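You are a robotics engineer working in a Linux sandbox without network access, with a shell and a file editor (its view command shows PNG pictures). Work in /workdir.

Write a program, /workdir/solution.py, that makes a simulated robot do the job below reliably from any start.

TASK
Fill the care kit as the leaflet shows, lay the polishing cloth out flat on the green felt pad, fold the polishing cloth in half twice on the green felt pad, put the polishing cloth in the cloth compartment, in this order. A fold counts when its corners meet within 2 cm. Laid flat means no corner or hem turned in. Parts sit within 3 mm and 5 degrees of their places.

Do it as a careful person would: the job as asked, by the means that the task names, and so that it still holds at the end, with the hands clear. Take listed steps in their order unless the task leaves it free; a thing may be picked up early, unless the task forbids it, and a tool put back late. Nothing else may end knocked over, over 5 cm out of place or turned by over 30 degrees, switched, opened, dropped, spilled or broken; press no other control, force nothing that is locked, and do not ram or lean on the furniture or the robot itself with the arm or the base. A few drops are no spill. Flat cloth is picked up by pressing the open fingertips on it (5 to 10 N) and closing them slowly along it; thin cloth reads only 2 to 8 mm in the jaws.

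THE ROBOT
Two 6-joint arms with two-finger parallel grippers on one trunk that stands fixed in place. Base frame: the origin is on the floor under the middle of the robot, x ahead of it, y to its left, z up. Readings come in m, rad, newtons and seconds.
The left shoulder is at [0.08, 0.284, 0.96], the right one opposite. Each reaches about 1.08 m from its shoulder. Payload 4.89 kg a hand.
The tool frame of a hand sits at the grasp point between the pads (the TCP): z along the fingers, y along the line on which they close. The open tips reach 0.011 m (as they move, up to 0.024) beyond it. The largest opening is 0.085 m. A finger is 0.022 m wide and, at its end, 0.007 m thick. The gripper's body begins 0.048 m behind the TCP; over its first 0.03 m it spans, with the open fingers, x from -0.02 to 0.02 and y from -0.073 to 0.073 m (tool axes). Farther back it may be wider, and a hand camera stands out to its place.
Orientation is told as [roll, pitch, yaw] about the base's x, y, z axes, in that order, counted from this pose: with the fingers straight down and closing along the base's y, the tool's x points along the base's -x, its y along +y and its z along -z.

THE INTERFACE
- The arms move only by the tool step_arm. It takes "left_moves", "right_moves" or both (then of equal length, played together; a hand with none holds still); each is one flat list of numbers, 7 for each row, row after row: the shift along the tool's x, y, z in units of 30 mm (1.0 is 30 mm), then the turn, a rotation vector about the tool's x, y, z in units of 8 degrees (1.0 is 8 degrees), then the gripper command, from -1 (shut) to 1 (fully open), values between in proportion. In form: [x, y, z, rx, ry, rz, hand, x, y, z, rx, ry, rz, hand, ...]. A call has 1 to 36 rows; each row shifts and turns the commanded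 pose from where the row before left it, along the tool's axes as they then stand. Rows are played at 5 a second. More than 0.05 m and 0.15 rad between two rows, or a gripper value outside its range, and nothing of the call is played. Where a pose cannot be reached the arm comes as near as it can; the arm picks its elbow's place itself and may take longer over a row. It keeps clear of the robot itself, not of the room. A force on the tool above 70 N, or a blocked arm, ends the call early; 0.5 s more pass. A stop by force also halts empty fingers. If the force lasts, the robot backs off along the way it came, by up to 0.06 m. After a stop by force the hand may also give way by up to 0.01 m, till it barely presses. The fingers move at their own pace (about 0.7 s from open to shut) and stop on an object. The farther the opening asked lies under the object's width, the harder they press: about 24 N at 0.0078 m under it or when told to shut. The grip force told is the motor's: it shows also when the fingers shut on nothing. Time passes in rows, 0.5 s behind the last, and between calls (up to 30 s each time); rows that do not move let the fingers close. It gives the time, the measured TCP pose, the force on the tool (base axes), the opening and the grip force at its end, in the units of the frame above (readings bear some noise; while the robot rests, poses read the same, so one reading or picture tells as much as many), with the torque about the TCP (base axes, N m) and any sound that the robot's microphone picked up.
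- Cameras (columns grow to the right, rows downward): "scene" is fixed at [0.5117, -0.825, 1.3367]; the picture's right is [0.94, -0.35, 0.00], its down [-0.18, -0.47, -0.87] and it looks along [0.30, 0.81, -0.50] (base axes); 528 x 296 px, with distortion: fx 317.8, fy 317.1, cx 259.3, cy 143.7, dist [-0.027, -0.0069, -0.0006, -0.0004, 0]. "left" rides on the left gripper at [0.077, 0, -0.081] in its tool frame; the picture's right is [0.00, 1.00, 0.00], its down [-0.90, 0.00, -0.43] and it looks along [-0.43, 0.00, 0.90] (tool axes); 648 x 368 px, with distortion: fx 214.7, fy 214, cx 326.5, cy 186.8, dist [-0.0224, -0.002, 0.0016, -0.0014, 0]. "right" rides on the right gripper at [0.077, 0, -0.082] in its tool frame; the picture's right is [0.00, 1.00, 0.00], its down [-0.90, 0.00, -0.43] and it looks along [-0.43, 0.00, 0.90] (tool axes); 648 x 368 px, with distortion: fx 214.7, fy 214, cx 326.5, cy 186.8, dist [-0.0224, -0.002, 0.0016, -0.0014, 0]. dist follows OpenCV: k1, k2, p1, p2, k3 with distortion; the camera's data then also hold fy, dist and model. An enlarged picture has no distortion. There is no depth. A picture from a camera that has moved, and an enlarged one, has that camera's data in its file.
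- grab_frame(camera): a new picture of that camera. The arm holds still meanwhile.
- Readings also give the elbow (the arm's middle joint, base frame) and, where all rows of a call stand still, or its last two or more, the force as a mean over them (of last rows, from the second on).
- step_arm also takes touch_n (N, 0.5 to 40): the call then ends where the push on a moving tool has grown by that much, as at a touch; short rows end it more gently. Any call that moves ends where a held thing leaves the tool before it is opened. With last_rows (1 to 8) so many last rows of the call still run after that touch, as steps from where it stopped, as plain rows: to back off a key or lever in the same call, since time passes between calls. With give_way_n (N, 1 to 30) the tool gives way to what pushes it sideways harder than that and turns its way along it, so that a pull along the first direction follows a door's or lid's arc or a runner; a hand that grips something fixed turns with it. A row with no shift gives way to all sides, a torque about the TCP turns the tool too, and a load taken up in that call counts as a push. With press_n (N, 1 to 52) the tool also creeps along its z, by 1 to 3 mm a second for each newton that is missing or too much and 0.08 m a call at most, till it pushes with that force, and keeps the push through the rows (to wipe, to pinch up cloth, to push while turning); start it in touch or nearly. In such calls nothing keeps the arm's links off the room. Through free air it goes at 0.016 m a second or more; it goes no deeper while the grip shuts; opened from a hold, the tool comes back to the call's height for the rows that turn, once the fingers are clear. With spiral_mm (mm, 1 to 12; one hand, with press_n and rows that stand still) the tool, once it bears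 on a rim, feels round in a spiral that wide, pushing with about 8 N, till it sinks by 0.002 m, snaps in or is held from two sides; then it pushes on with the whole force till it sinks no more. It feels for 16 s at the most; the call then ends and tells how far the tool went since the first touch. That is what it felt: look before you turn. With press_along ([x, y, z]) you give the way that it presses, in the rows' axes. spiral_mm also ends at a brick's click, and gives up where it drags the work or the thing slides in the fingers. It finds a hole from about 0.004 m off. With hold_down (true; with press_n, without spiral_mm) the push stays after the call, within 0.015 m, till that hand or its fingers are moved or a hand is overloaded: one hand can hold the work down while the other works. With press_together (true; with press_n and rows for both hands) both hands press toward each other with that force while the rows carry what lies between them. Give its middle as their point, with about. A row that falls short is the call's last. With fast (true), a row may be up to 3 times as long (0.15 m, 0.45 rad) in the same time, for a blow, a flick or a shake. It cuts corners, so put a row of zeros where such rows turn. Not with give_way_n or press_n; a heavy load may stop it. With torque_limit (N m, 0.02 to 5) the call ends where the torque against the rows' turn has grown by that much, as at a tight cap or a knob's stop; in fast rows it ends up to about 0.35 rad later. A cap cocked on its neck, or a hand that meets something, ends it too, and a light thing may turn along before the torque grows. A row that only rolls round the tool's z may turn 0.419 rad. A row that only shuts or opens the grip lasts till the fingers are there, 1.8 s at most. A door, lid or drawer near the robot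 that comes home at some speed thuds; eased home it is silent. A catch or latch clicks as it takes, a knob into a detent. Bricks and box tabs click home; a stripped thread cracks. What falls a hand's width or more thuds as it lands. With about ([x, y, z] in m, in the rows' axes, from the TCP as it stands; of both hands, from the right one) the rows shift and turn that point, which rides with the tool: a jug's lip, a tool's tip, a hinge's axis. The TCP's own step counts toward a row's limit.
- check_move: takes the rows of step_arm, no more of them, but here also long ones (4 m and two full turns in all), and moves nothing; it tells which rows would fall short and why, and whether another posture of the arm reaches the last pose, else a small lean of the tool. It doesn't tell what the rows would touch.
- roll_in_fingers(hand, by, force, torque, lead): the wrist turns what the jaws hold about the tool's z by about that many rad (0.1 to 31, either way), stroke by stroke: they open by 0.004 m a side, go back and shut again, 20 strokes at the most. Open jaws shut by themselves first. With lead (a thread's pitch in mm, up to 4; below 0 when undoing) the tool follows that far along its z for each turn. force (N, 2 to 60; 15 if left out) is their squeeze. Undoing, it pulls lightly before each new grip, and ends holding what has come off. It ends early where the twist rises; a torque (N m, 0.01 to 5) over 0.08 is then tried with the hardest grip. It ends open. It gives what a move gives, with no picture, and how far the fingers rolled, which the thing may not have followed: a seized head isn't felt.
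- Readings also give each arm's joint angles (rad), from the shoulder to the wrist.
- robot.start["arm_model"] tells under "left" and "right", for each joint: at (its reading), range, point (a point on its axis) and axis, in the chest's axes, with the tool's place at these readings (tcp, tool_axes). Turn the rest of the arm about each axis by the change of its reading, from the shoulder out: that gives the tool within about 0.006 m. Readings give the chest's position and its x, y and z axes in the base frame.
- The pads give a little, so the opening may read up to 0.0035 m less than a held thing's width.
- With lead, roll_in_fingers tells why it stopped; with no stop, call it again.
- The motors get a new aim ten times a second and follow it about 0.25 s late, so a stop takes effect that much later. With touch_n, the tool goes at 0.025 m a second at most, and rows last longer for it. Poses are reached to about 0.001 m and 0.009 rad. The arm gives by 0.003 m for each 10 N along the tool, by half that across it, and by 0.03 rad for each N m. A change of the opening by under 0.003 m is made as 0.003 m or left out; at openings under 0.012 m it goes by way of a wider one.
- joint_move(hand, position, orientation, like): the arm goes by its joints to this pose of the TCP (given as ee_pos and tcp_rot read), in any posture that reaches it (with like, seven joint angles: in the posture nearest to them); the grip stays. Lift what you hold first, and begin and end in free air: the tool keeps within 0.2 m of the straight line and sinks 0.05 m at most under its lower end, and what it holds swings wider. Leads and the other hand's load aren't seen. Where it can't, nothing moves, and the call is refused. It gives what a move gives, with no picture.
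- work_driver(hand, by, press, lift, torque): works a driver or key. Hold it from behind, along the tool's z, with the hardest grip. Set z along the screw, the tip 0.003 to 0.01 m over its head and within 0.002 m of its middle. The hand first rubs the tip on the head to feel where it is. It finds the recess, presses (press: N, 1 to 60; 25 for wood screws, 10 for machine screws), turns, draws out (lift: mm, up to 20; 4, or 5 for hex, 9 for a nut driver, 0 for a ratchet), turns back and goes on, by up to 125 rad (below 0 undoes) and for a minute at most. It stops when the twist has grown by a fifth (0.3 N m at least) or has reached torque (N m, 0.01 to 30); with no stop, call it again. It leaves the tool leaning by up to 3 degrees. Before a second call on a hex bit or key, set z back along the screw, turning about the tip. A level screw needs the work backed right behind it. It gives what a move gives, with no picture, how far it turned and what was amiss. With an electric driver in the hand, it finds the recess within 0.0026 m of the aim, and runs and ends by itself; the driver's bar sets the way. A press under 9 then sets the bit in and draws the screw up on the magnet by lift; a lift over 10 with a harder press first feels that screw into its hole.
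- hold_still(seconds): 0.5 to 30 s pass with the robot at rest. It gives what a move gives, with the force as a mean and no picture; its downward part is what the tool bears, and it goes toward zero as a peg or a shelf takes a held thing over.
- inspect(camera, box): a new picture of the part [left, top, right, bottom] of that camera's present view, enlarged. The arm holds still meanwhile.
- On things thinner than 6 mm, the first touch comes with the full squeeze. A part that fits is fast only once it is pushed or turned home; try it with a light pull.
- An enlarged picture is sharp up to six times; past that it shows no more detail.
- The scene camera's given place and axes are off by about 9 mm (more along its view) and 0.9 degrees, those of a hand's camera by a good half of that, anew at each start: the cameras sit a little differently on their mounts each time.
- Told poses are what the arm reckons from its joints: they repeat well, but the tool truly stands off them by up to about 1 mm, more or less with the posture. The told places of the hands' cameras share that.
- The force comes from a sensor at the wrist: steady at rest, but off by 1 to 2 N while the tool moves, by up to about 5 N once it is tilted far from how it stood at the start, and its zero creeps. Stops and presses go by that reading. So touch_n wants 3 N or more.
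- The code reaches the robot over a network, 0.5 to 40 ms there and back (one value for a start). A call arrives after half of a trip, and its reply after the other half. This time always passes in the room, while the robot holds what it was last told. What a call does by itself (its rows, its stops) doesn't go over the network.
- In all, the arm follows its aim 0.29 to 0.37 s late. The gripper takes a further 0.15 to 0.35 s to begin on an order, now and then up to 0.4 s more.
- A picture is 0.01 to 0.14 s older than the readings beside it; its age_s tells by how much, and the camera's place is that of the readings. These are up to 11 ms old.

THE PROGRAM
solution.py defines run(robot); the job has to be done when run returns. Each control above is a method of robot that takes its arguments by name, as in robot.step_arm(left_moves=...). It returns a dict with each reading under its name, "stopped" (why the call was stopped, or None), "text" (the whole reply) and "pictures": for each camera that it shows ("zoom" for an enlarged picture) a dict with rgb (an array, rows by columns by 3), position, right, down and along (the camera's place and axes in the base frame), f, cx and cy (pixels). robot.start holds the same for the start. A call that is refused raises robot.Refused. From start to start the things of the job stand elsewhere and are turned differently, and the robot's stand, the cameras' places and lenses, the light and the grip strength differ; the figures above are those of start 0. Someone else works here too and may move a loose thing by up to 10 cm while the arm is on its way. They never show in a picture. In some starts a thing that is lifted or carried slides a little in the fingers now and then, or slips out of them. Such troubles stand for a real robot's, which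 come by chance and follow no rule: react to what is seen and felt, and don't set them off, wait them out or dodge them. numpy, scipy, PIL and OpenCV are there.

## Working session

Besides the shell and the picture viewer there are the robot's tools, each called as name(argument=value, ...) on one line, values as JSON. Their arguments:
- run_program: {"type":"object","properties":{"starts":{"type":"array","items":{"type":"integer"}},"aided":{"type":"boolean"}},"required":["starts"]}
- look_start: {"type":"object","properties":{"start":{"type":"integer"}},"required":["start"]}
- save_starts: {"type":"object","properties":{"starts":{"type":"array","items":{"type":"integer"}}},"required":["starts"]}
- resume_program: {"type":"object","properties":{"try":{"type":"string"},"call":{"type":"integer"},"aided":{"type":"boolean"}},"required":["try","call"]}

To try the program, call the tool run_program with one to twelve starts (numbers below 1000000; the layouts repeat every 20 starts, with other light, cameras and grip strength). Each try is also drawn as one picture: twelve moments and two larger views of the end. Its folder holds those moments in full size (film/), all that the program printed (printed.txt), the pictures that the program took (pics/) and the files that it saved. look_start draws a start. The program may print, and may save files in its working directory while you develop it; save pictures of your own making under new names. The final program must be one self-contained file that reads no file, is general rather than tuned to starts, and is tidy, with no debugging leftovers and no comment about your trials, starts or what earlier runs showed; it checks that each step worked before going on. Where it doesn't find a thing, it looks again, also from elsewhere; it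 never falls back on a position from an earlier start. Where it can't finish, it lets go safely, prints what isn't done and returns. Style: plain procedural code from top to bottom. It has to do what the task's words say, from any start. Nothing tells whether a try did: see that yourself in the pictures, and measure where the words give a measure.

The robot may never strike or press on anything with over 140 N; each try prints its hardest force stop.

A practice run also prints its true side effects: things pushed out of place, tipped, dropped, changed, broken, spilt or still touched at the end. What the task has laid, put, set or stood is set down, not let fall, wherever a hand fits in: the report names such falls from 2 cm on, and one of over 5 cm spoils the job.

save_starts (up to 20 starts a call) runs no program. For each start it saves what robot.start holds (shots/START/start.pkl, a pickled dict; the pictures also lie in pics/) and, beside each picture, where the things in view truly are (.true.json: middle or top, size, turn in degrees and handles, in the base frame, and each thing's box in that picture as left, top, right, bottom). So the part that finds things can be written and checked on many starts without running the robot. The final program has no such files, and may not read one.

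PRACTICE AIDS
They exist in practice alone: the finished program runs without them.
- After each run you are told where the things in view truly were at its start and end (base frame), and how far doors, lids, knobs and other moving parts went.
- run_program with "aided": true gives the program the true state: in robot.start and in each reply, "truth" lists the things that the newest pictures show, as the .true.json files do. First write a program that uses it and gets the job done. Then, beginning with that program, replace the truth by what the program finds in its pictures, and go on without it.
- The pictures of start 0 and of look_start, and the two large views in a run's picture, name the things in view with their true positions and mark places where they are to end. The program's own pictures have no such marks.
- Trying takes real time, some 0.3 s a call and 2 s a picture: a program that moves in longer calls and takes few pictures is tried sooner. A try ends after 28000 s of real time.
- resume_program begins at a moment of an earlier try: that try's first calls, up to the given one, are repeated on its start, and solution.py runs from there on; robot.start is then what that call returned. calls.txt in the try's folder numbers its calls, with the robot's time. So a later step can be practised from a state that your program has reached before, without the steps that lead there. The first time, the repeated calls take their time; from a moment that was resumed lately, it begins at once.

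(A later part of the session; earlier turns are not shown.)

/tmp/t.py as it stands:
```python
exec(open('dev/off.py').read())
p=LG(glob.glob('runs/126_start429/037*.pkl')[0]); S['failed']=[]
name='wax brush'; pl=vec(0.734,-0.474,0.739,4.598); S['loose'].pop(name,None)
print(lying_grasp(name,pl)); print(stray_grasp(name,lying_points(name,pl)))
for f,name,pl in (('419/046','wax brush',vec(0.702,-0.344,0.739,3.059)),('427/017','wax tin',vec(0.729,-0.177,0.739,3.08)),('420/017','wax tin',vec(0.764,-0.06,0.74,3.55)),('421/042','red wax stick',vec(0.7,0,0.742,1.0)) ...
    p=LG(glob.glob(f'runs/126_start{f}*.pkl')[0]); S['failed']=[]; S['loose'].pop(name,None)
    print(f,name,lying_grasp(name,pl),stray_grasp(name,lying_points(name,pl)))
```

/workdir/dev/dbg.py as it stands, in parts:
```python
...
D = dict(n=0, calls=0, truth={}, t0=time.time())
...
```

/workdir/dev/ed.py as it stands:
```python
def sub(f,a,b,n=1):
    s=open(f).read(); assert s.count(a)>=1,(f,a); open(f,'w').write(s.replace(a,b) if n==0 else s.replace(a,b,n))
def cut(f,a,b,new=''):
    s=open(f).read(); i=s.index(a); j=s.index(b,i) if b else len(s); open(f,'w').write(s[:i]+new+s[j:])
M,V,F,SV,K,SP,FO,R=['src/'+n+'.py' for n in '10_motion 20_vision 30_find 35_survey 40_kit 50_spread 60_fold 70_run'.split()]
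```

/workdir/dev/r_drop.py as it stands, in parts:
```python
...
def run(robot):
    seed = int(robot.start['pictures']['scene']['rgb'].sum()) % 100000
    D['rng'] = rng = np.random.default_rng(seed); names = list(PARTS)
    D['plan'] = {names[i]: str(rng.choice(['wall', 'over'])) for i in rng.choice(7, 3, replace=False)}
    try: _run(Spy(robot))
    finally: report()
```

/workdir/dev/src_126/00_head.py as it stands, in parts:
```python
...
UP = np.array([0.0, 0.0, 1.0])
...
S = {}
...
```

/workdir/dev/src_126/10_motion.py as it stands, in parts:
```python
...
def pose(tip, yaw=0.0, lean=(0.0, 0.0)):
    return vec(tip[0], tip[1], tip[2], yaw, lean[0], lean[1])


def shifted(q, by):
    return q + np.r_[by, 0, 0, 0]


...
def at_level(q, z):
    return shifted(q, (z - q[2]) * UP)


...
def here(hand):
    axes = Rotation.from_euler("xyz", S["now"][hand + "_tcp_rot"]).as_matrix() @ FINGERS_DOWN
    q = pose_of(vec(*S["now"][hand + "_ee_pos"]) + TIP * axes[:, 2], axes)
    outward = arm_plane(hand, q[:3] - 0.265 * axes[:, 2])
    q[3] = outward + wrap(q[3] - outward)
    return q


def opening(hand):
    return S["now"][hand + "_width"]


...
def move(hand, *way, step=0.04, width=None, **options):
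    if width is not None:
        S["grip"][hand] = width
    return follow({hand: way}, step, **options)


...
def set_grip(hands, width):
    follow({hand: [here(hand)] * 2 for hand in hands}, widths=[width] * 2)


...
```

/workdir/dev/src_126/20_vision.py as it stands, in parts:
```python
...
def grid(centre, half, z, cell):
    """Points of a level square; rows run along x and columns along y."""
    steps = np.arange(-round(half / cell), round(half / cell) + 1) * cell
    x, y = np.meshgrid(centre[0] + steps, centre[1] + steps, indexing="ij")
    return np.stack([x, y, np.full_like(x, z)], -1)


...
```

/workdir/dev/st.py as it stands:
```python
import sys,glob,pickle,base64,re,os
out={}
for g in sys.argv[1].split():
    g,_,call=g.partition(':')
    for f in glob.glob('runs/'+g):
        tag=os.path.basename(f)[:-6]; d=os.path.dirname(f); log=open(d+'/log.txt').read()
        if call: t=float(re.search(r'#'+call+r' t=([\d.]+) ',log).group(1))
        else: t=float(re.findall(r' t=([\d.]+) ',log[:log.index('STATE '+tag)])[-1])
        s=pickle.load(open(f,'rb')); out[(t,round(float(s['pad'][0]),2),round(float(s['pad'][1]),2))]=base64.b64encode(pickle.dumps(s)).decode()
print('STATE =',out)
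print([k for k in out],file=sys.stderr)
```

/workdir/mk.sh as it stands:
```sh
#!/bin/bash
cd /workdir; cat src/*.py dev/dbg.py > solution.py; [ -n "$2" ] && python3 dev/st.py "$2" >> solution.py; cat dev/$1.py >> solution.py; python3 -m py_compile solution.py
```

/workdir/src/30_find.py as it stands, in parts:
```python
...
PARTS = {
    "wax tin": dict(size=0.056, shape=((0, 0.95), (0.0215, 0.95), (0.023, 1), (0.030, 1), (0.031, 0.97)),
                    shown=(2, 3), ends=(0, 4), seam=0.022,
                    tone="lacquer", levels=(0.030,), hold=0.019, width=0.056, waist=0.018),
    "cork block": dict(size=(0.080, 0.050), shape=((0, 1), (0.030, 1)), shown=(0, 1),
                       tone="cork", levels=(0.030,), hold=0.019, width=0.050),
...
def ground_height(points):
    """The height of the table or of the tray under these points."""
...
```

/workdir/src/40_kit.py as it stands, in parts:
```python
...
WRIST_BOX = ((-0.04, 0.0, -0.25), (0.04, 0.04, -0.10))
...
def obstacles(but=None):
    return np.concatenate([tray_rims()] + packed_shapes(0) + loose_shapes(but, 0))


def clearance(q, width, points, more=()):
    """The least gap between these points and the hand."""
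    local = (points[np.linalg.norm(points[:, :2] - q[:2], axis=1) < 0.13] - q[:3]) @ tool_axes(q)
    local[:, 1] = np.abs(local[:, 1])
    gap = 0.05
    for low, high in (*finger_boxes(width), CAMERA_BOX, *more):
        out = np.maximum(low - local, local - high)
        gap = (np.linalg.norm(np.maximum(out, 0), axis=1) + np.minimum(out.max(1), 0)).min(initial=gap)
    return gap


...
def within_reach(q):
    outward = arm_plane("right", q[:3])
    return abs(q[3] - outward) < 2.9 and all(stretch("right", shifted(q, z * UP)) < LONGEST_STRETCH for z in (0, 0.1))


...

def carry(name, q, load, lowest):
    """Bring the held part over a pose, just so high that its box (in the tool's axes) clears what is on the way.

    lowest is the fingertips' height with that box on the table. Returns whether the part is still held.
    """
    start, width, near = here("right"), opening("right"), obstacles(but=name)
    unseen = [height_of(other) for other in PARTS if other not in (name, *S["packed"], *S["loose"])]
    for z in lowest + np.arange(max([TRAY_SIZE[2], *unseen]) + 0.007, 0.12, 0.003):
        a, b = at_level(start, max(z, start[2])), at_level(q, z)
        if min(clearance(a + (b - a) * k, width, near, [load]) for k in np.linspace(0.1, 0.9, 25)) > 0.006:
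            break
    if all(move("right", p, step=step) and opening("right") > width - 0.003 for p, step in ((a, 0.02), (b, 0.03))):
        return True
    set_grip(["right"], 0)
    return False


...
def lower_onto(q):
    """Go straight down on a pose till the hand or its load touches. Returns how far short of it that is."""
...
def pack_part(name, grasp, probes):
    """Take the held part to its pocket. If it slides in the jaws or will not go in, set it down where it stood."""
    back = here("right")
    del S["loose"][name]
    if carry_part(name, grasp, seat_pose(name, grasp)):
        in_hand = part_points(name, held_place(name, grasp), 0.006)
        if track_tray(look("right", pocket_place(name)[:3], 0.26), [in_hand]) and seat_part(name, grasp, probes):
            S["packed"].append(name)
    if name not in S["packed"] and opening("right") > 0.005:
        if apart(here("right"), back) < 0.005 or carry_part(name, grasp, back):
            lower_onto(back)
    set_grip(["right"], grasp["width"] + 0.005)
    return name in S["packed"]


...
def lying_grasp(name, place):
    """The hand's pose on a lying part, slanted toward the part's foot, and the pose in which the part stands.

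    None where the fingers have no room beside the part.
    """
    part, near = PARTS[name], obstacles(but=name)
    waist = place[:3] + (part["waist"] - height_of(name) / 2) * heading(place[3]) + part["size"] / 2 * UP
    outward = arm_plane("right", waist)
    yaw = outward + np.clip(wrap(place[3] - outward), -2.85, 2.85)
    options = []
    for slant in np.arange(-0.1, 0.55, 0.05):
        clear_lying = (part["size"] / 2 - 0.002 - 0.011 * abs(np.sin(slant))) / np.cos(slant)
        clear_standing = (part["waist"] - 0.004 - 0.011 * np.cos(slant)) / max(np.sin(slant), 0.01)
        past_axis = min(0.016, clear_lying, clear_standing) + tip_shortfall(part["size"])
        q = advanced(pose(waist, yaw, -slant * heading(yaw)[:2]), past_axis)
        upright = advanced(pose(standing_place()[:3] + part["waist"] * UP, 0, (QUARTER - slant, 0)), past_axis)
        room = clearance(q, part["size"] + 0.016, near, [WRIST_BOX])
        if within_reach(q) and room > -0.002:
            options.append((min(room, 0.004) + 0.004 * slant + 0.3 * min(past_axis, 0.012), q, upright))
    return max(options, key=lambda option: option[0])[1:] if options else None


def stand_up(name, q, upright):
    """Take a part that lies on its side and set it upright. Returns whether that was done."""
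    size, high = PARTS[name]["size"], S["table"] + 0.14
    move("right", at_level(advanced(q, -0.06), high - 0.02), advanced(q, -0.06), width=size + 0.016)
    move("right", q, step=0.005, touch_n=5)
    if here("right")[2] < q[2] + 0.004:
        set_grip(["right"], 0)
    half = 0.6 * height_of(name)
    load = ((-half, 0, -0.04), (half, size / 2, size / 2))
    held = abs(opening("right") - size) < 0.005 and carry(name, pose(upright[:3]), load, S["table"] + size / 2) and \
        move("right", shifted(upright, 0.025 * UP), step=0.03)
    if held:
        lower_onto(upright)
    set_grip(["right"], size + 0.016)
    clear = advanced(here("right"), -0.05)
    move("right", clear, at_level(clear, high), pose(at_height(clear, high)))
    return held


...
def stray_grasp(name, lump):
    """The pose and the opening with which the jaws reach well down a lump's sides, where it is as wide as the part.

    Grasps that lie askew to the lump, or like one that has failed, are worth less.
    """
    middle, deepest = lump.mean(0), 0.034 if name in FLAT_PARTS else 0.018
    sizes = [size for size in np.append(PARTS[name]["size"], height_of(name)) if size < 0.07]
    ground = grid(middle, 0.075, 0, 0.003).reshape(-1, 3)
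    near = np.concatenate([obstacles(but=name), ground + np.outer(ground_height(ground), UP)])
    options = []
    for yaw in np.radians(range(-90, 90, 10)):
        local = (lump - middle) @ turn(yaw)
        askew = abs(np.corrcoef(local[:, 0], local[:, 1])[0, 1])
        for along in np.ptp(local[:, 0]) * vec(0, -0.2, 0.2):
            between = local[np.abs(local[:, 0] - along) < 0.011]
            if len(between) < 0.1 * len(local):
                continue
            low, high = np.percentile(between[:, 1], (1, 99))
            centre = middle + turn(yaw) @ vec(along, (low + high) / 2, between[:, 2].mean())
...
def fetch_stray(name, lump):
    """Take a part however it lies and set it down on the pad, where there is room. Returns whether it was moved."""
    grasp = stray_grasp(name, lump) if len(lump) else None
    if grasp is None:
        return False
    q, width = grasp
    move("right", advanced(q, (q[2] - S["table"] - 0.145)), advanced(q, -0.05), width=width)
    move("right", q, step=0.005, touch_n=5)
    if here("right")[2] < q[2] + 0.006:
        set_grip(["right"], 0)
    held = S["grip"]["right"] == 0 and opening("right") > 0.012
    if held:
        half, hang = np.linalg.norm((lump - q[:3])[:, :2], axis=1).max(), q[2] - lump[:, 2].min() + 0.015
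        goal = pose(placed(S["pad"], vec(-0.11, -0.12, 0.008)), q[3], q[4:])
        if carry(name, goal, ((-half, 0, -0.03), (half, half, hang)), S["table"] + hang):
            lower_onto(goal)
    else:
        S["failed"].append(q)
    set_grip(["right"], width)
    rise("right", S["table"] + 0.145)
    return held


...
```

```bash
cd /workdir && cat src/60_fold.py
```

```text
# ---------------------------------------------------------------- folding the cloth and putting it away

PINCH_WIDTH = 0.041
OVERHANG = 0.023
HEM_PITCH = 1.1
CREASE_PITCH = 1.2
CREASE_BITE = 0.007
TOE_IN = {"left": 0.1, "right": -0.4}


def pinch_pose(hand, spot, yaw, lean):
    """The pose for a pinch of flat cloth; it leans only in the plane of the pads, as far as reach demands."""
    while True:
        q = pose(spot + 0.011 * abs(np.sin(lean)) * UP + 0.02 * lean * heading(yaw), yaw, lean * heading(yaw)[:2])
        outward = np.sign((spot - S["base"][hand]) @ heading(yaw))
        if stretch(hand, shifted(q, 0.01 * UP)) < LONGEST_STRETCH + 0.005 or abs(lean) > 0.6:
            return q
        lean += 0.03 * outward


def pinch(poses):
    """Press the open fingertips on the flat cloth, shut them slowly and lift it a little.

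    Returns whether each hand has a clean ridge of two layers; if not, the cloth is put down again.
    """
    follow({hand: [reachable(hand, q[:3] + 0.07 * UP, q[3], q[4:]), shifted(q, 0.01 * UP)]
            for hand, q in poses.items()}, widths=[PINCH_WIDTH] * 2)
    pressed = {}
    for hand, q in poses.items():
        move(hand, shifted(q, 0.004 * UP), shifted(q, -0.01 * UP), step=0.004, touch_n=3)
        pressed[hand] = shifted(q, (here(hand)[2] - q[2] - 0.0033) * UP)
    follow({hand: [q] * 8 for hand, q in pressed.items()}, widths=[*np.linspace(PINCH_WIDTH, 0, 7), 0])
    follow({hand: [shifted(q, 0.012 * UP), shifted(q, 0.025 * UP), shifted(q, 0.025 * UP)] for hand, q in pressed.items()})
    if all(S["one layer"] + 0.00015 < opening(hand) < 0.0045 for hand in poses):
        S["two layers"] = min(opening(hand) for hand in poses)
        return True
    follow({hand: [shifted(q, 0.008 * UP)] for hand, q in pressed.items()}, 0.012)
    let_go(list(poses))
    return False


def strip_middle():
    """The y of the folded cloth's middle: on the pad, and where both arms reach it."""
    return np.clip(0.13, S["pad"][1] - 0.075, S["pad"][1] + 0.075)


def far_hem(spots, along):
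    """From the left hand as it stands: where the strip's far end is, in line with each of these spots."""
    centre = np.mean(spots, 0)
    points = cloth_points(look("left", centre, 0.2), centre, 0.12, pad_top() + 0.002)
    in_line = [points[np.abs((points - spot) @ leftward(along)) < 0.01] - spot for spot in spots]
    return np.array([spot + along * ((line @ along).max() if len(line) else 0) for spot, line in zip(spots, in_line)])


def pinch_middles(corners, aside):
    """Pinch the middles of the cloth's far and near hems."""
    poses = {}
    for hand, left, right, inward, lean in (("left", corners[0], corners[3], -0.022, 0.0),
                                            ("right", corners[1], corners[2], 0.015, 0.1)):
        hem = unit(right - left)
        spot = left + (max(apart(left, right) / 2, SIDE / 2 - 0.001) + aside) * hem + inward * leftward(hem)
        poses[hand] = pinch_pose(hand, at_height(spot, pad_top()), bearing(leftward(hem)), lean)
    return pinch(poses)


def fold_once():
    """Lift the pinched cloth so that it hangs double, and lay it down on the pad as a strip.

    The strip is then drawn toward the robot till its end juts out over the table's edge.
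    """
    start = {hand: here(hand) for hand in HANDS}
    span, skew = apart(start["left"], start["right"]), bearing(start["left"] - start["right"])
    first = at_height(start["left"] + start["right"], 2 * pad_top()) / 2

    def carry(way, step):
        follow({hand: [reachable(hand, middle + side * span * heading(angle), start[hand][3] + angle - skew,
                                 start[hand][4:]) for middle, angle in way]
                for hand, side in (("left", 0.5), ("right", -0.5))}, step)

    last, left = vec(S["pad"][0] - 0.025, strip_middle() - 0.074, pad_top()), vec(0, 1, 0)
    carry([(first + 0.08 * UP, skew), (first + 0.15 * UP, skew), (last + 0.17 * left + 0.17 * UP, 0)], 0.02)
    carry([(last + behind * left + height * UP, 0)
           for behind, height in ((0.17, 0.135), (0.14, 0.125), (0.08, 0.08), (0, 0.012))], 0.015)
    last = vec(S["edge"] - 0.003 + span / 2, last[1], pad_top() + 0.012)
    for _ in range(3):
        if not all(holds_cloth(hand) for hand in HANDS):
            break
        carry([(last, 0.025)], 0.012)
        end = far_hem([at_height(here("left"), pad_top()) + (0.02, 0.105, 0)], vec(1, 0, 0))[0]
        lack = OVERHANG - SIDE + end[0] - S["edge"]
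        if abs(lack) < 0.003:
            break
        last[0] -= np.clip(lack if lack > 0 else lack - 0.008, -0.03, 0.03)
    held = all(holds_cloth(hand) for hand in HANDS)
    let_go(HANDS)
    return held


def sight_folded(height, size, thickness):
    """The folded cloth's points, its corners, and the way from its near end to its far end."""
    park("right")
    spot = vec(S["pad"][0] - 0.03, strip_middle(), S["table"])
    points = cloth_points(look_down("left", spot, height, size), spot, 0.24, pad_top() + thickness)
    if not len(points):
        return points, np.zeros((4, 3)), vec(1, 0, 0)
    corners = corners_of(points)[0] * (1, 1, 0) + pad_top() * UP
    return points, corners, unit(corners[0] + corners[3] - corners[1] - corners[2])


def is_neat(points, along, length, width):
    """Whether the cloth fills a rectangle that is no larger than this."""
    sides = (np.ptp(points @ along), np.ptp(points @ leftward(along))) if len(points) else (0, 0)
    return 0.8 * length < sides[0] < length and 0.75 * width < sides[1] < width and area(points) > 0.8 * np.prod(sides)


def hem_pose(hand, tip, along, pitch):
    """A hand's pose on a hem that runs across a direction. It is pitched forward as far as reach demands."""
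    while True:
        tilt = Rotation.from_rotvec(-pitch * leftward(along)) * Rotation.from_rotvec(-TOE_IN[hand] * along)
        q = pose_of(tip, tilt.as_matrix() @ tool_axes(pose(tip, bearing(along) - np.sign(TOE_IN[hand]) * QUARTER)))
        if stretch(hand, q) < LONGEST_STRETCH or pitch > 0.7:
            return q
        pitch += 0.02


def follow_hem(way, along, step, widths=None):
    """Move both hands; each entry of the way holds their fingertips' places and their pitch."""
    return follow({hand: [hem_pose(hand, tips[k], along, pitch) for tips, pitch in way]
                   for k, hand in enumerate(HANDS)}, step, widths)


def grasp_hem(near, along):
    """Take the strip's drooping end by its faces; the lower fingers swing it up before the jaws shut."""
    def jaws(gap, ahead, height):
        lower = near + ahead * along + height * UP
        return lower + gap / 2 * (np.cos(HEM_PITCH) * along + np.sin(HEM_PITCH) * UP), HEM_PITCH

    def work_jaws(stages):
        follow_hem([jaws(*stage) for stage in stages], along, 0.02, [stage[0] for stage in stages])

    aside = np.outer((1, -1), leftward(along))
    way_in = [(near + 0.1 * aside + 0.18 * UP, 0.4), (near + 0.02 * aside - 0.04 * along + 0.08 * UP, 0.9),
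              jaws(0.056, -0.045, -0.03), jaws(0.056, -0.02, -0.03), jaws(0.056, 0.005, -0.03)]
    closing = [(0.056, 0.005, -0.024), (0.05, 0.005, -0.018), (0.044, 0.004, -0.012), (0.038, 0.002, -0.006),
               (0.032, 0, -0.001), (0.024, 0, 0.001), (0.016, -0.001, 0.002), (0.008, -0.002, 0.003)] + [(0, 0, 0.006)] * 3
    if follow_hem(way_in, along, 0.035, [0.056] * 5):
        work_jaws(closing)
        if clamped(HANDS, 0.005):
            return True
        work_jaws([(0.032, -0.002, 0.003)] * 3 + closing[3::-1])
    follow_hem(way_in[::-1], along, 0.035, [0.056] * 5)
    return False


def fold_again(corners, along):
    """Turn the end of the strip that juts out over onto its other end.

    The arch is just taut enough for the fold to reach the strip's middle before it closes to a crease.
    """
    far_left, near_left, near_right, far_right = corners
    near = np.array([near_left - 0.022 * leftward(along), near_right + 0.026 * leftward(along)])
    near -= np.outer(near[:, 0] - S["edge"] + 0.009, along) / along[0]
    far = far_left - np.outer((0.022, 0.022 + apart(*near)), unit(far_left - far_right))
    bite = SIDE - np.linalg.norm(far - near, axis=1)
    if bite.min() < 0.004 or not grasp_hem(near, along):
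        return False

    def arch(end, stations):
        follow_hem([(near + share * (end - near) + height * UP, pitch) for share, height, pitch in stations], along, 0.02)

    arch(far - np.outer(bite + 0.02, along),
         ((0.03, 0.045, 0.9), (0.15, 0.08, 0.55), (0.32, 0.104, 0.2), (0.52, 0.115, 0), (0.68, 0.107, -0.15)))
    end = far_hem(far, along) - np.outer(bite + 0.015, along)
    arch(end, ((0.8, 0.085, -0.2), (0.9, 0.054, -0.2), (1, 0.019, 0)))
    held = all(opening(hand) > 0.0007 for hand in HANDS)
    follow_hem([(end + ahead * along + height * UP, 0) for ahead, height in ((0.012, 0.019), (0.03, 0.016), (0.03, 0.046))],
               along, 0.005, [0.03] * 3)
    follow_hem([(end + 0.04 * np.outer((1, -1), leftward(along)) + 0.13 * UP, 0)], along, 0.04)
    return held


def sweep_corners(corner, along):
    """Pass the shut fingertips low over the place where the cloth's corners meet, to lay down any that stands up."""
    for out in (unit(2 * along + leftward(along)), unit(along + 2 * leftward(along))):
        way = [reachable("left", corner + ahead * out + height * UP, bearing(out) - QUARTER)
               for ahead, height in ((-0.04, 0.04), (-0.04, 0.012), (-0.026, 0.0085), (0.018, 0.0075), (0.026, 0.04))]
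        move("left", way[0], step=0.048, width=0)
        move("left", *way[1:], step=0.012)


def fold_cloth(corners):
    """Fold the flat cloth twice. Returns the packet's points and its direction."""
    for aside in (0, -0.003, 0.003, 0):
        if pinch_middles(corners, aside):
            break
        watch_pad()
        corners = smoothed_corners()
        if corners is None:
            raise Stuck("the cloth no longer lies flat")
    else:
        raise Stuck("the cloth could not be pinched")
    fold_once()
    for _ in range(3):
        strip, corners, along = sight_folded(0.26, 0.44, 0.002)
        if not is_neat(strip, along, 0.3, 0.175):
            raise Stuck("the first fold is not neat")
        if fold_again(corners, along):
            break
    park("right")
    sweep_corners(corners[0], along)
    packet, _, along = sight_folded(0.22, 0.36, 0.005)
    if not is_neat(packet, along, 0.175, 0.175):
        raise Stuck("the second fold is not neat")
    return packet, along


def overhang_at(y):
    """How far the cloth juts out over the table's edge."""
    spot = vec(S["edge"], y, S["table"])
    move("right", pose(spot + (0.065, 0, 0.07)))
    points = cloth_points(look("right", spot, 0.16), spot, 0.08, S["table"] + 0.002, past_edge=0.05)
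    return S["edge"] - points[np.abs(points[:, 1] - y) < 0.01][:, 0].min(initial=S["edge"] + 0.08)


def draw_to_edge(way_down, y):
    """Come down on the packet with the open fingertips and draw it along, till they stand over the table's edge."""
    move("right", shifted(way_down[0], 0.08 * UP), shifted(way_down[0], 0.016 * UP), width=0.04)
    move("right", *way_down, step=0.003)
    move("right", here("right"), here("right"), press_n=6)
    move("right", pose(vec(min(S["edge"] + 0.006, here("right")[0]), y, here("right")[2])), step=0.006, press_n=6)
    last = pose(vec(S["edge"] - 0.007, y, here("right")[2] - 0.002))
    move("right", shifted(here("right"), -0.002 * UP), last, step=0.006)
    move("right", shifted(last, 0.04 * UP), step=0.015)


def slide_to_edge(points, along):
    """Press the packet's last fold flat and draw it by that till it juts out over the table's edge. Returns its y.

    The flat crease ties the top layer to the bottom one, so that the layers do not slide on each other.
    """
    across = leftward(along)
    middle = ((points @ across).max() + (points @ across).min()) / 2
    crease = farthest(points[np.abs(points @ across - middle) < 0.001], -along)
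    draw_to_edge([pose(at_height(crease + behind * along, pad_top() + height), bearing(along))
                  for behind, height in ((0.003, 0.0123), (0.013, 0.0063), (0.015, 0.0033))], crease[1])
    return crease[1]


def grasp_crease(y, juts):
    """Take the crease that juts out by its faces. Returns how deep it then lies in the jaws, or 0.

    The lower finger comes up under it as the jaws shut. Jaws that find only the outer layer draw it
    farther out and take a deeper bite.
    """
    def jaws(gap, ahead, height):
        lower = vec(S["edge"] + ahead, y, S["table"] + height)
        return pose(lower + gap / 2 * vec(np.cos(CREASE_PITCH), 0, np.sin(CREASE_PITCH)), -QUARTER, (CREASE_PITCH, 0))

    def work_jaws(stages, ahead):
        follow({"right": [jaws(gap, ahead, height) for gap, height in stages]}, 0.02, [gap for gap, _ in stages])

    ahead = min(CREASE_BITE - juts, -0.003)
    way_in = [pose(vec(S["edge"] - 0.04, y, S["table"] + 0.09), -QUARTER, (0.8, 0))]
    way_in += [jaws(0.048, ahead - back, -0.022) for back in (0.04, 0.016, 0)]
    closing = [(0.048, -0.022), (0.04, -0.014), (0.032, -0.007), (0.024, -0.002), (0.016, 0), (0.008, 0.001)]
    if move("right", *way_in, step=0.025, width=0.048):
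        for drawn_out in (0, 0.015):
            work_jaws(closing[1:] + [(0, 0.003)] * 3, ahead)
            if not clamped(["right"], 0.007):
                break
            if drawn_out or opening("right") > S["two layers"] + 0.00055:
                return juts + ahead + drawn_out
            move("right", jaws(0, ahead - 0.015, 0.003), step=0.005)
            work_jaws(closing[::-1], ahead - 0.015)
            move("right", way_in[-1])
    move("right", *way_in[::-1], step=0.025, width=0.048)
    return 0


def take_packet(points, along):
    """Bring the packet to the table's edge and take it by its crease. Returns how deep that lies in the jaws, or 0."""
    y = slide_to_edge(points, along)
    for _ in range(4):
        juts = overhang_at(y)
        if juts > CREASE_BITE + 0.002:
            bite = grasp_crease(y, juts)
            if bite:
                return bite
        elif juts > -0.03:
            draw_to_edge([pose(vec(S["edge"] + 0.011 - juts, y, pad_top() + height)) for height in (0.0083, 0.0013)], y)
        else:
            break
    return 0


def lay_in_compartment(bite):
    """Lift the held packet till it hangs, and draw it over the tray's near wall, which keeps its layers together.

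    The fingers point the way of the draw, so that the packet meets the wall with its bulging side.
    """
    ahead = heading(wrap(S["tray"][3], np.pi))
    floor, q = placed(S["tray"], COMPARTMENT), here("right")

    def at(x, height, pitch):
        return reachable("right", floor + x * ahead + height * UP, bearing(ahead) - QUARTER, pitch * ahead[:2])

    peel = [pose(q[:3] + (x, 0, z), -QUARTER, (pitch, 0)) for x, z, pitch in ((0, 0.04, 1.0), (0.03, 0.1, 0.7), (0.08, 0.18, 0.5))]
    move("right", *peel, at(-0.17, 0.18, 0.5), step=0.02)
    move("right", at(-0.17, 0.15, 0.5), at(-0.135, 0.138, 0.5), at(-0.08, 0.12, 0.4), step=0.014)
    move("right", at(-0.02, 0.085, 0.3), at(0.037 - bite, 0.045, 0.2), at(0.065 - bite, 0.018, 0.2), step=0.014)
    q = here("right")
    follow({"right": [q, q, shifted(q, 0.01 * UP + 0.008 * ahead), shifted(q, 0.1 * UP + 0.008 * ahead)]}, 0.015, [0.022] * 4)


def lies_in_compartment():
    pic = view_tray(COMPARTMENT[1])
    floor = placed(S["tray"], COMPARTMENT)
    points = cloth_points(pic, floor, 0.16, floor[2] + 0.008, in_tray=True)
    return area(points) > 0.6 * (SIDE / 2) ** 2 and np.abs((points - floor) @ turn(S["tray"][3]))[:, :2].max() < 0.098


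def stow_cloth(packet, along):
    park("left")
    view_tray(COMPARTMENT[1])
    for _ in range(2):
        bite = take_packet(packet, along) if len(packet) else 0
        if bite:
            break
        packet, _, along = sight_folded(0.22, 0.36, 0.005)
        park("left")
    else:
        raise Stuck("the folded cloth could not be taken")
    lay_in_compartment(bite)
    if not lies_in_compartment():
        raise Stuck("the cloth does not lie within its compartment")
```

```bash
cd /workdir && cat > /tmp/e3.py <<'E'
exec(open('dev/ed.py').read())
sub(K,'''def clearance(q,''','''def surroundings(name, spot):
    """What the fingers may meet round a fallen part: the other things, and the tray's and the table's tops."""
    ground = grid(spot, 0.075, 0, 0.003).reshape(-1, 3)
    return np.concatenate([obstacles(but=name), ground + np.outer(ground_height(ground), UP)])


def clearance(q,''')
sub(K,'''    ground = grid(middle, 0.075, 0, 0.003).reshape(-1, 3)
    near = np.concatenate([obstacles(but=name), ground + np.outer(ground_height(ground), UP)])
    options = []
''','''    near, options = surroundings(name, middle), []
''')
sub(K,'''    part, near = PARTS[name], obstacles(but=name)
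    waist''','''    part, near = PARTS[name], surroundings(name, place)
    waist''')
sub(K,'''        room = clearance(q, part["size"] + 0.016, near, [WRIST_BOX])
        if within_reach(q) and room > -0.002:
            options.append((min(room, 0.004) + 0.004 * slant + 0.3 * min(past_axis, 0.012), q, upright))''','''        room = min(clearance(q, part["size"] + spare, near, [WRIST_BOX]) for spare in (0, 0.008, 0.016))
        if within_reach(q) and room > -0.001:
            options.append((min(room, 0.002) + 0.004 * slant + 0.3 * min(past_axis, 0.012), q, upright))''')
E
python3 /tmp/e3.py; python3 /tmp/t.py; cat dev/r_full.py | head -60
```

```text
None
(array([ 0.7341, -0.4741,  0.7379, -0.1745,  0.    ,  0.    ]), np.float64(0.08108729981683437))
419/046 wax brush (array([ 0.7165, -0.3428,  0.745 , -2.9412,  0.49  ,  0.0995]), array([0.7181, 0.0549, 0.7569, 0.    , 1.0708, 0.    ])) (array([ 0.6994, -0.3443,  0.7408,  0.    ,  0.    ,  0.    ]), np.float64(0.06404381838416047))
427/017 wax tin (array([ 0.7316, -0.1775,  0.753 ,  3.0098,  0.347 , -0.046 ]), array([0.6673, 0.0556, 0.7554, 0.    , 1.2208, 0.    ])) (array([ 0.7261, -0.1764,  0.7368,  0.    ,  0.    ,  0.    ]), np.float64(0.07638693443037159))
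420/017 wax tin (array([ 0.767 , -0.0574,  0.7563, -2.5478,  0.4144,  0.2797]), array([0.7173, 0.1043, 0.7544, 0.    , 1.0708, 0.    ])) (array([ 0.7615, -0.0616,  0.7378,  0.3491,  0.    ,  0.    ]), np.float64(0.07640224200626061))
421/042 red wax stick (array([ 0.6994, -0.0009,  0.7491,  1.    , -0.2702, -0.4207]), array([0.7053, 0.1043, 0.7721, 0.    , 1.0708, 0.    ])) (array([0.7017, 0.0027, 0.7408, 1.0472, 0.    , 0.    ]), np.float64(0.03848371598714029))
421/042 oil bottle (array([ 0.6912, -0.0137,  0.7483,  1.    , -0.2702, -0.4207]), array([0.7141, 0.1043, 0.7713, 0.    , 1.0708, 0.    ])) (array([0.7025, 0.0036, 0.7399, 1.0472, 0.    , 0.    ]), np.float64(0.054392926690250754))

def _held(name, grasp):
    t = seen(name)
    if t:
        e = (vec(*t['centre']) - held_place(name, grasp)[:3] - height_of(name) / 2 * UP) * 1000
        log('   held', name, r3(e, 1), t.get('yaw'))
        if np.abs(e).max() > 3: log('   ! held', name, r3(e, 1))
_seat = seat_part
def seat_part(name, grasp, probes):
    _held(name, grasp); D['probes'] = 0; ok = _seat(name, grasp, probes)
    D.setdefault('pr', []).append(D['probes'])
    if not ok: log('   ! seat failed', name)
    return ok
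hook('lower_onto', lambda o, *a: D.update(probes=D.get('probes', 0) + 1))
hook('sight_tray', lambda o, *a: S['packed'] and log('   ! sight_tray', r3(o)))
def _kit(o):
    keep('kit'); T = D['truth']; tr = T['care kit tray']; place = vec(*tr['centre'][:2], 0.74, np.radians(tr['yaw'] + 90))
    e = {n: np.linalg.norm(vec(*T[n]['centre']) - placed(place, vec(*POCKETS[n], TRAY_FLOOR + height_of(n) / 2))) for n in PARTS}
    log('   = kit', round(S['now']['t']), 'probes', ''.join(map(str, D.get('pr', []))), 'worst', round(max(e.values()) * 1000))
hook('fill_kit', _kit)
hook('draw_onto_pad', lambda o, *a: D.update(draws=D.get('draws', 0) + 1))
hook('stroke', lambda o, *a: D.update(strokes=D.get('strokes', 0) + 1))
def _flat(o):
    if seen('polishing cloth'): order()
    keep('flat'); log('   = flat', o is not None, 'draws', D.get('draws'), 'strokes', D.get('strokes'), cl() and (cl()[1:], gaps(seen('polishing cloth'))))
hook('smoothed_corners', _flat)
hook('pinch', lambda o, p: log('   = pinch', o, [opening(h) for h in p]))
hook('grasp_hem', lambda o, *a: log('   = hem', o, [opening(h) for h in HANDS]))
hook('grasp_crease', lambda o, *a: log('   = crease', o, opening('right')))
def _neat(o, points, along, length, width):
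    sides = (np.ptp(points @ along), np.ptp(points @ leftward(along))); tag = 'strip' if length > 0.2 else 'packet'
    keep(tag); log('   =', tag, o, r3(sides, 3), round(area(points) / np.prod(sides), 3), seen('polishing cloth') and (seen('polishing cloth')['top_z'], short()))
hook('is_neat', _neat)
hook('overhang_at', lambda o, *a: log('   = slid', round(o, 3), S['robot'].r.start.get('truth') and short(peek(box=(60, 70, 330, 230)))))
hook('lies_in_compartment', lambda o: log('   = end', o, seen('polishing cloth') and short()))
def _ironed(o, hand, *way, **k):
    if k.get('press_n') and len(way) == 2: look('right', here('right')[:3], 0.16)
hook('move', _ironed)
def report():
    for l in open('log.txt'):
        l = l.rstrip()
        if l.startswith(('   !', 'hook', '   = kit', '   = end')) or l.startswith('   =') and 'False' in l: print(l.strip()[:150].replace('np.float64', ''))
        elif 'stopped in' in l and 'as was asked' not in l or 'left the tool' in l or ('TOUCH' in l or 'as was asked' in l) and ('pick_part' in l or 'drag' in l): print('!', l[:45], l[l.find(' w='):][:70])
    print(round(S['now']['t']), round(time.time() - D['t0']))
_run = run
def run(robot):
    try: _run(Spy(robot))
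    finally: report()
```

```bash
cd /workdir && cat > /tmp/e4.py <<'E'
exec(open('dev/ed.py').read())
sub(K,'''def carry(name, q, load, lowest):''','''def move_load(q, step):
    """Move the right hand with a part in it. Returns whether the part is still held as it was."""
    width = opening("right")
    if move("right", q, step=step) and opening("right") > width - 0.003:
        return True
    set_grip(["right"], 0)
    return False


def has_load():
    return S["grip"]["right"] == 0 and opening("right") > 0.005


def carry(name, q, load, lowest):''')
sub(K,'''    if all(move("right", p, step=step) and opening("right") > width - 0.003 for p, step in ((a, 0.02), (b, 0.03))):
        return True
    set_grip(["right"], 0)
    return False
''','''    return move_load(a, 0.02) and move_load(b, 0.03)
''')
sub(K,'''    if name not in S["packed"] and opening("right") > 0.005:''','''    if name not in S["packed"] and has_load():''')
sub(K,'''    held = abs(opening("right") - size) < 0.005 and carry(name, pose(upright[:3]), load, S["table"] + size / 2) and \\
        move("right", shifted(upright, 0.025 * UP), step=0.03)
    if held:
        lower_onto(upright)
''','''    held = abs(opening("right") - size) < 0.005 and carry(name, pose(upright[:3]), load, S["table"] + size / 2)
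    held = held and move_load(shifted(upright, 0.025 * UP), 0.03)
    if has_load():
        lower_onto(at_level(here("right"), q[2]) if not held else upright)
''')
sub(K,'lower_onto(at_level(here("right"), q[2]) if not held else upright)','lower_onto(upright if held else at_level(here("right"), q[2]))')
sub(K,'''    held = S["grip"]["right"] == 0 and opening("right") > 0.012
''','''    held = has_load()
''')
sub(K,'''        if carry(name, goal, ((-half, 0, -0.03), (half, half, hang)), S["table"] + hang):
            lower_onto(goal)
    else:
        S["failed"].append(q)
''','''        carry(name, goal, ((-half, 0, -0.03), (half, half, hang)), S["table"] + hang)
        if has_load():
            lower_onto(at_level(here("right"), goal[2]))
    else:
        S["failed"].append(q)
''')
E
python3 /tmp/e4.py && python3 - <<'E'
s=open('/workdir/dev/r_drop.py').read()
s=s.replace("""    D['plan'] = {names[i]: str(rng.choice(['wall', 'over'])) for i in rng.choice(7, 3, replace=False)}""","""    D['plan'] = {names[i]: str(rng.choice(['wall', 'over'], p=[0.65, 0.35])) for i in rng.choice(7, 3, replace=False, p=np.array([3, 0.5, 4, 2, 1, 1, 1]) / 12.5)}""")
open('/workdir/dev/r_drop.py','w').write(s)
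E
./mk.sh r_drop
```

```text
(no output)
```

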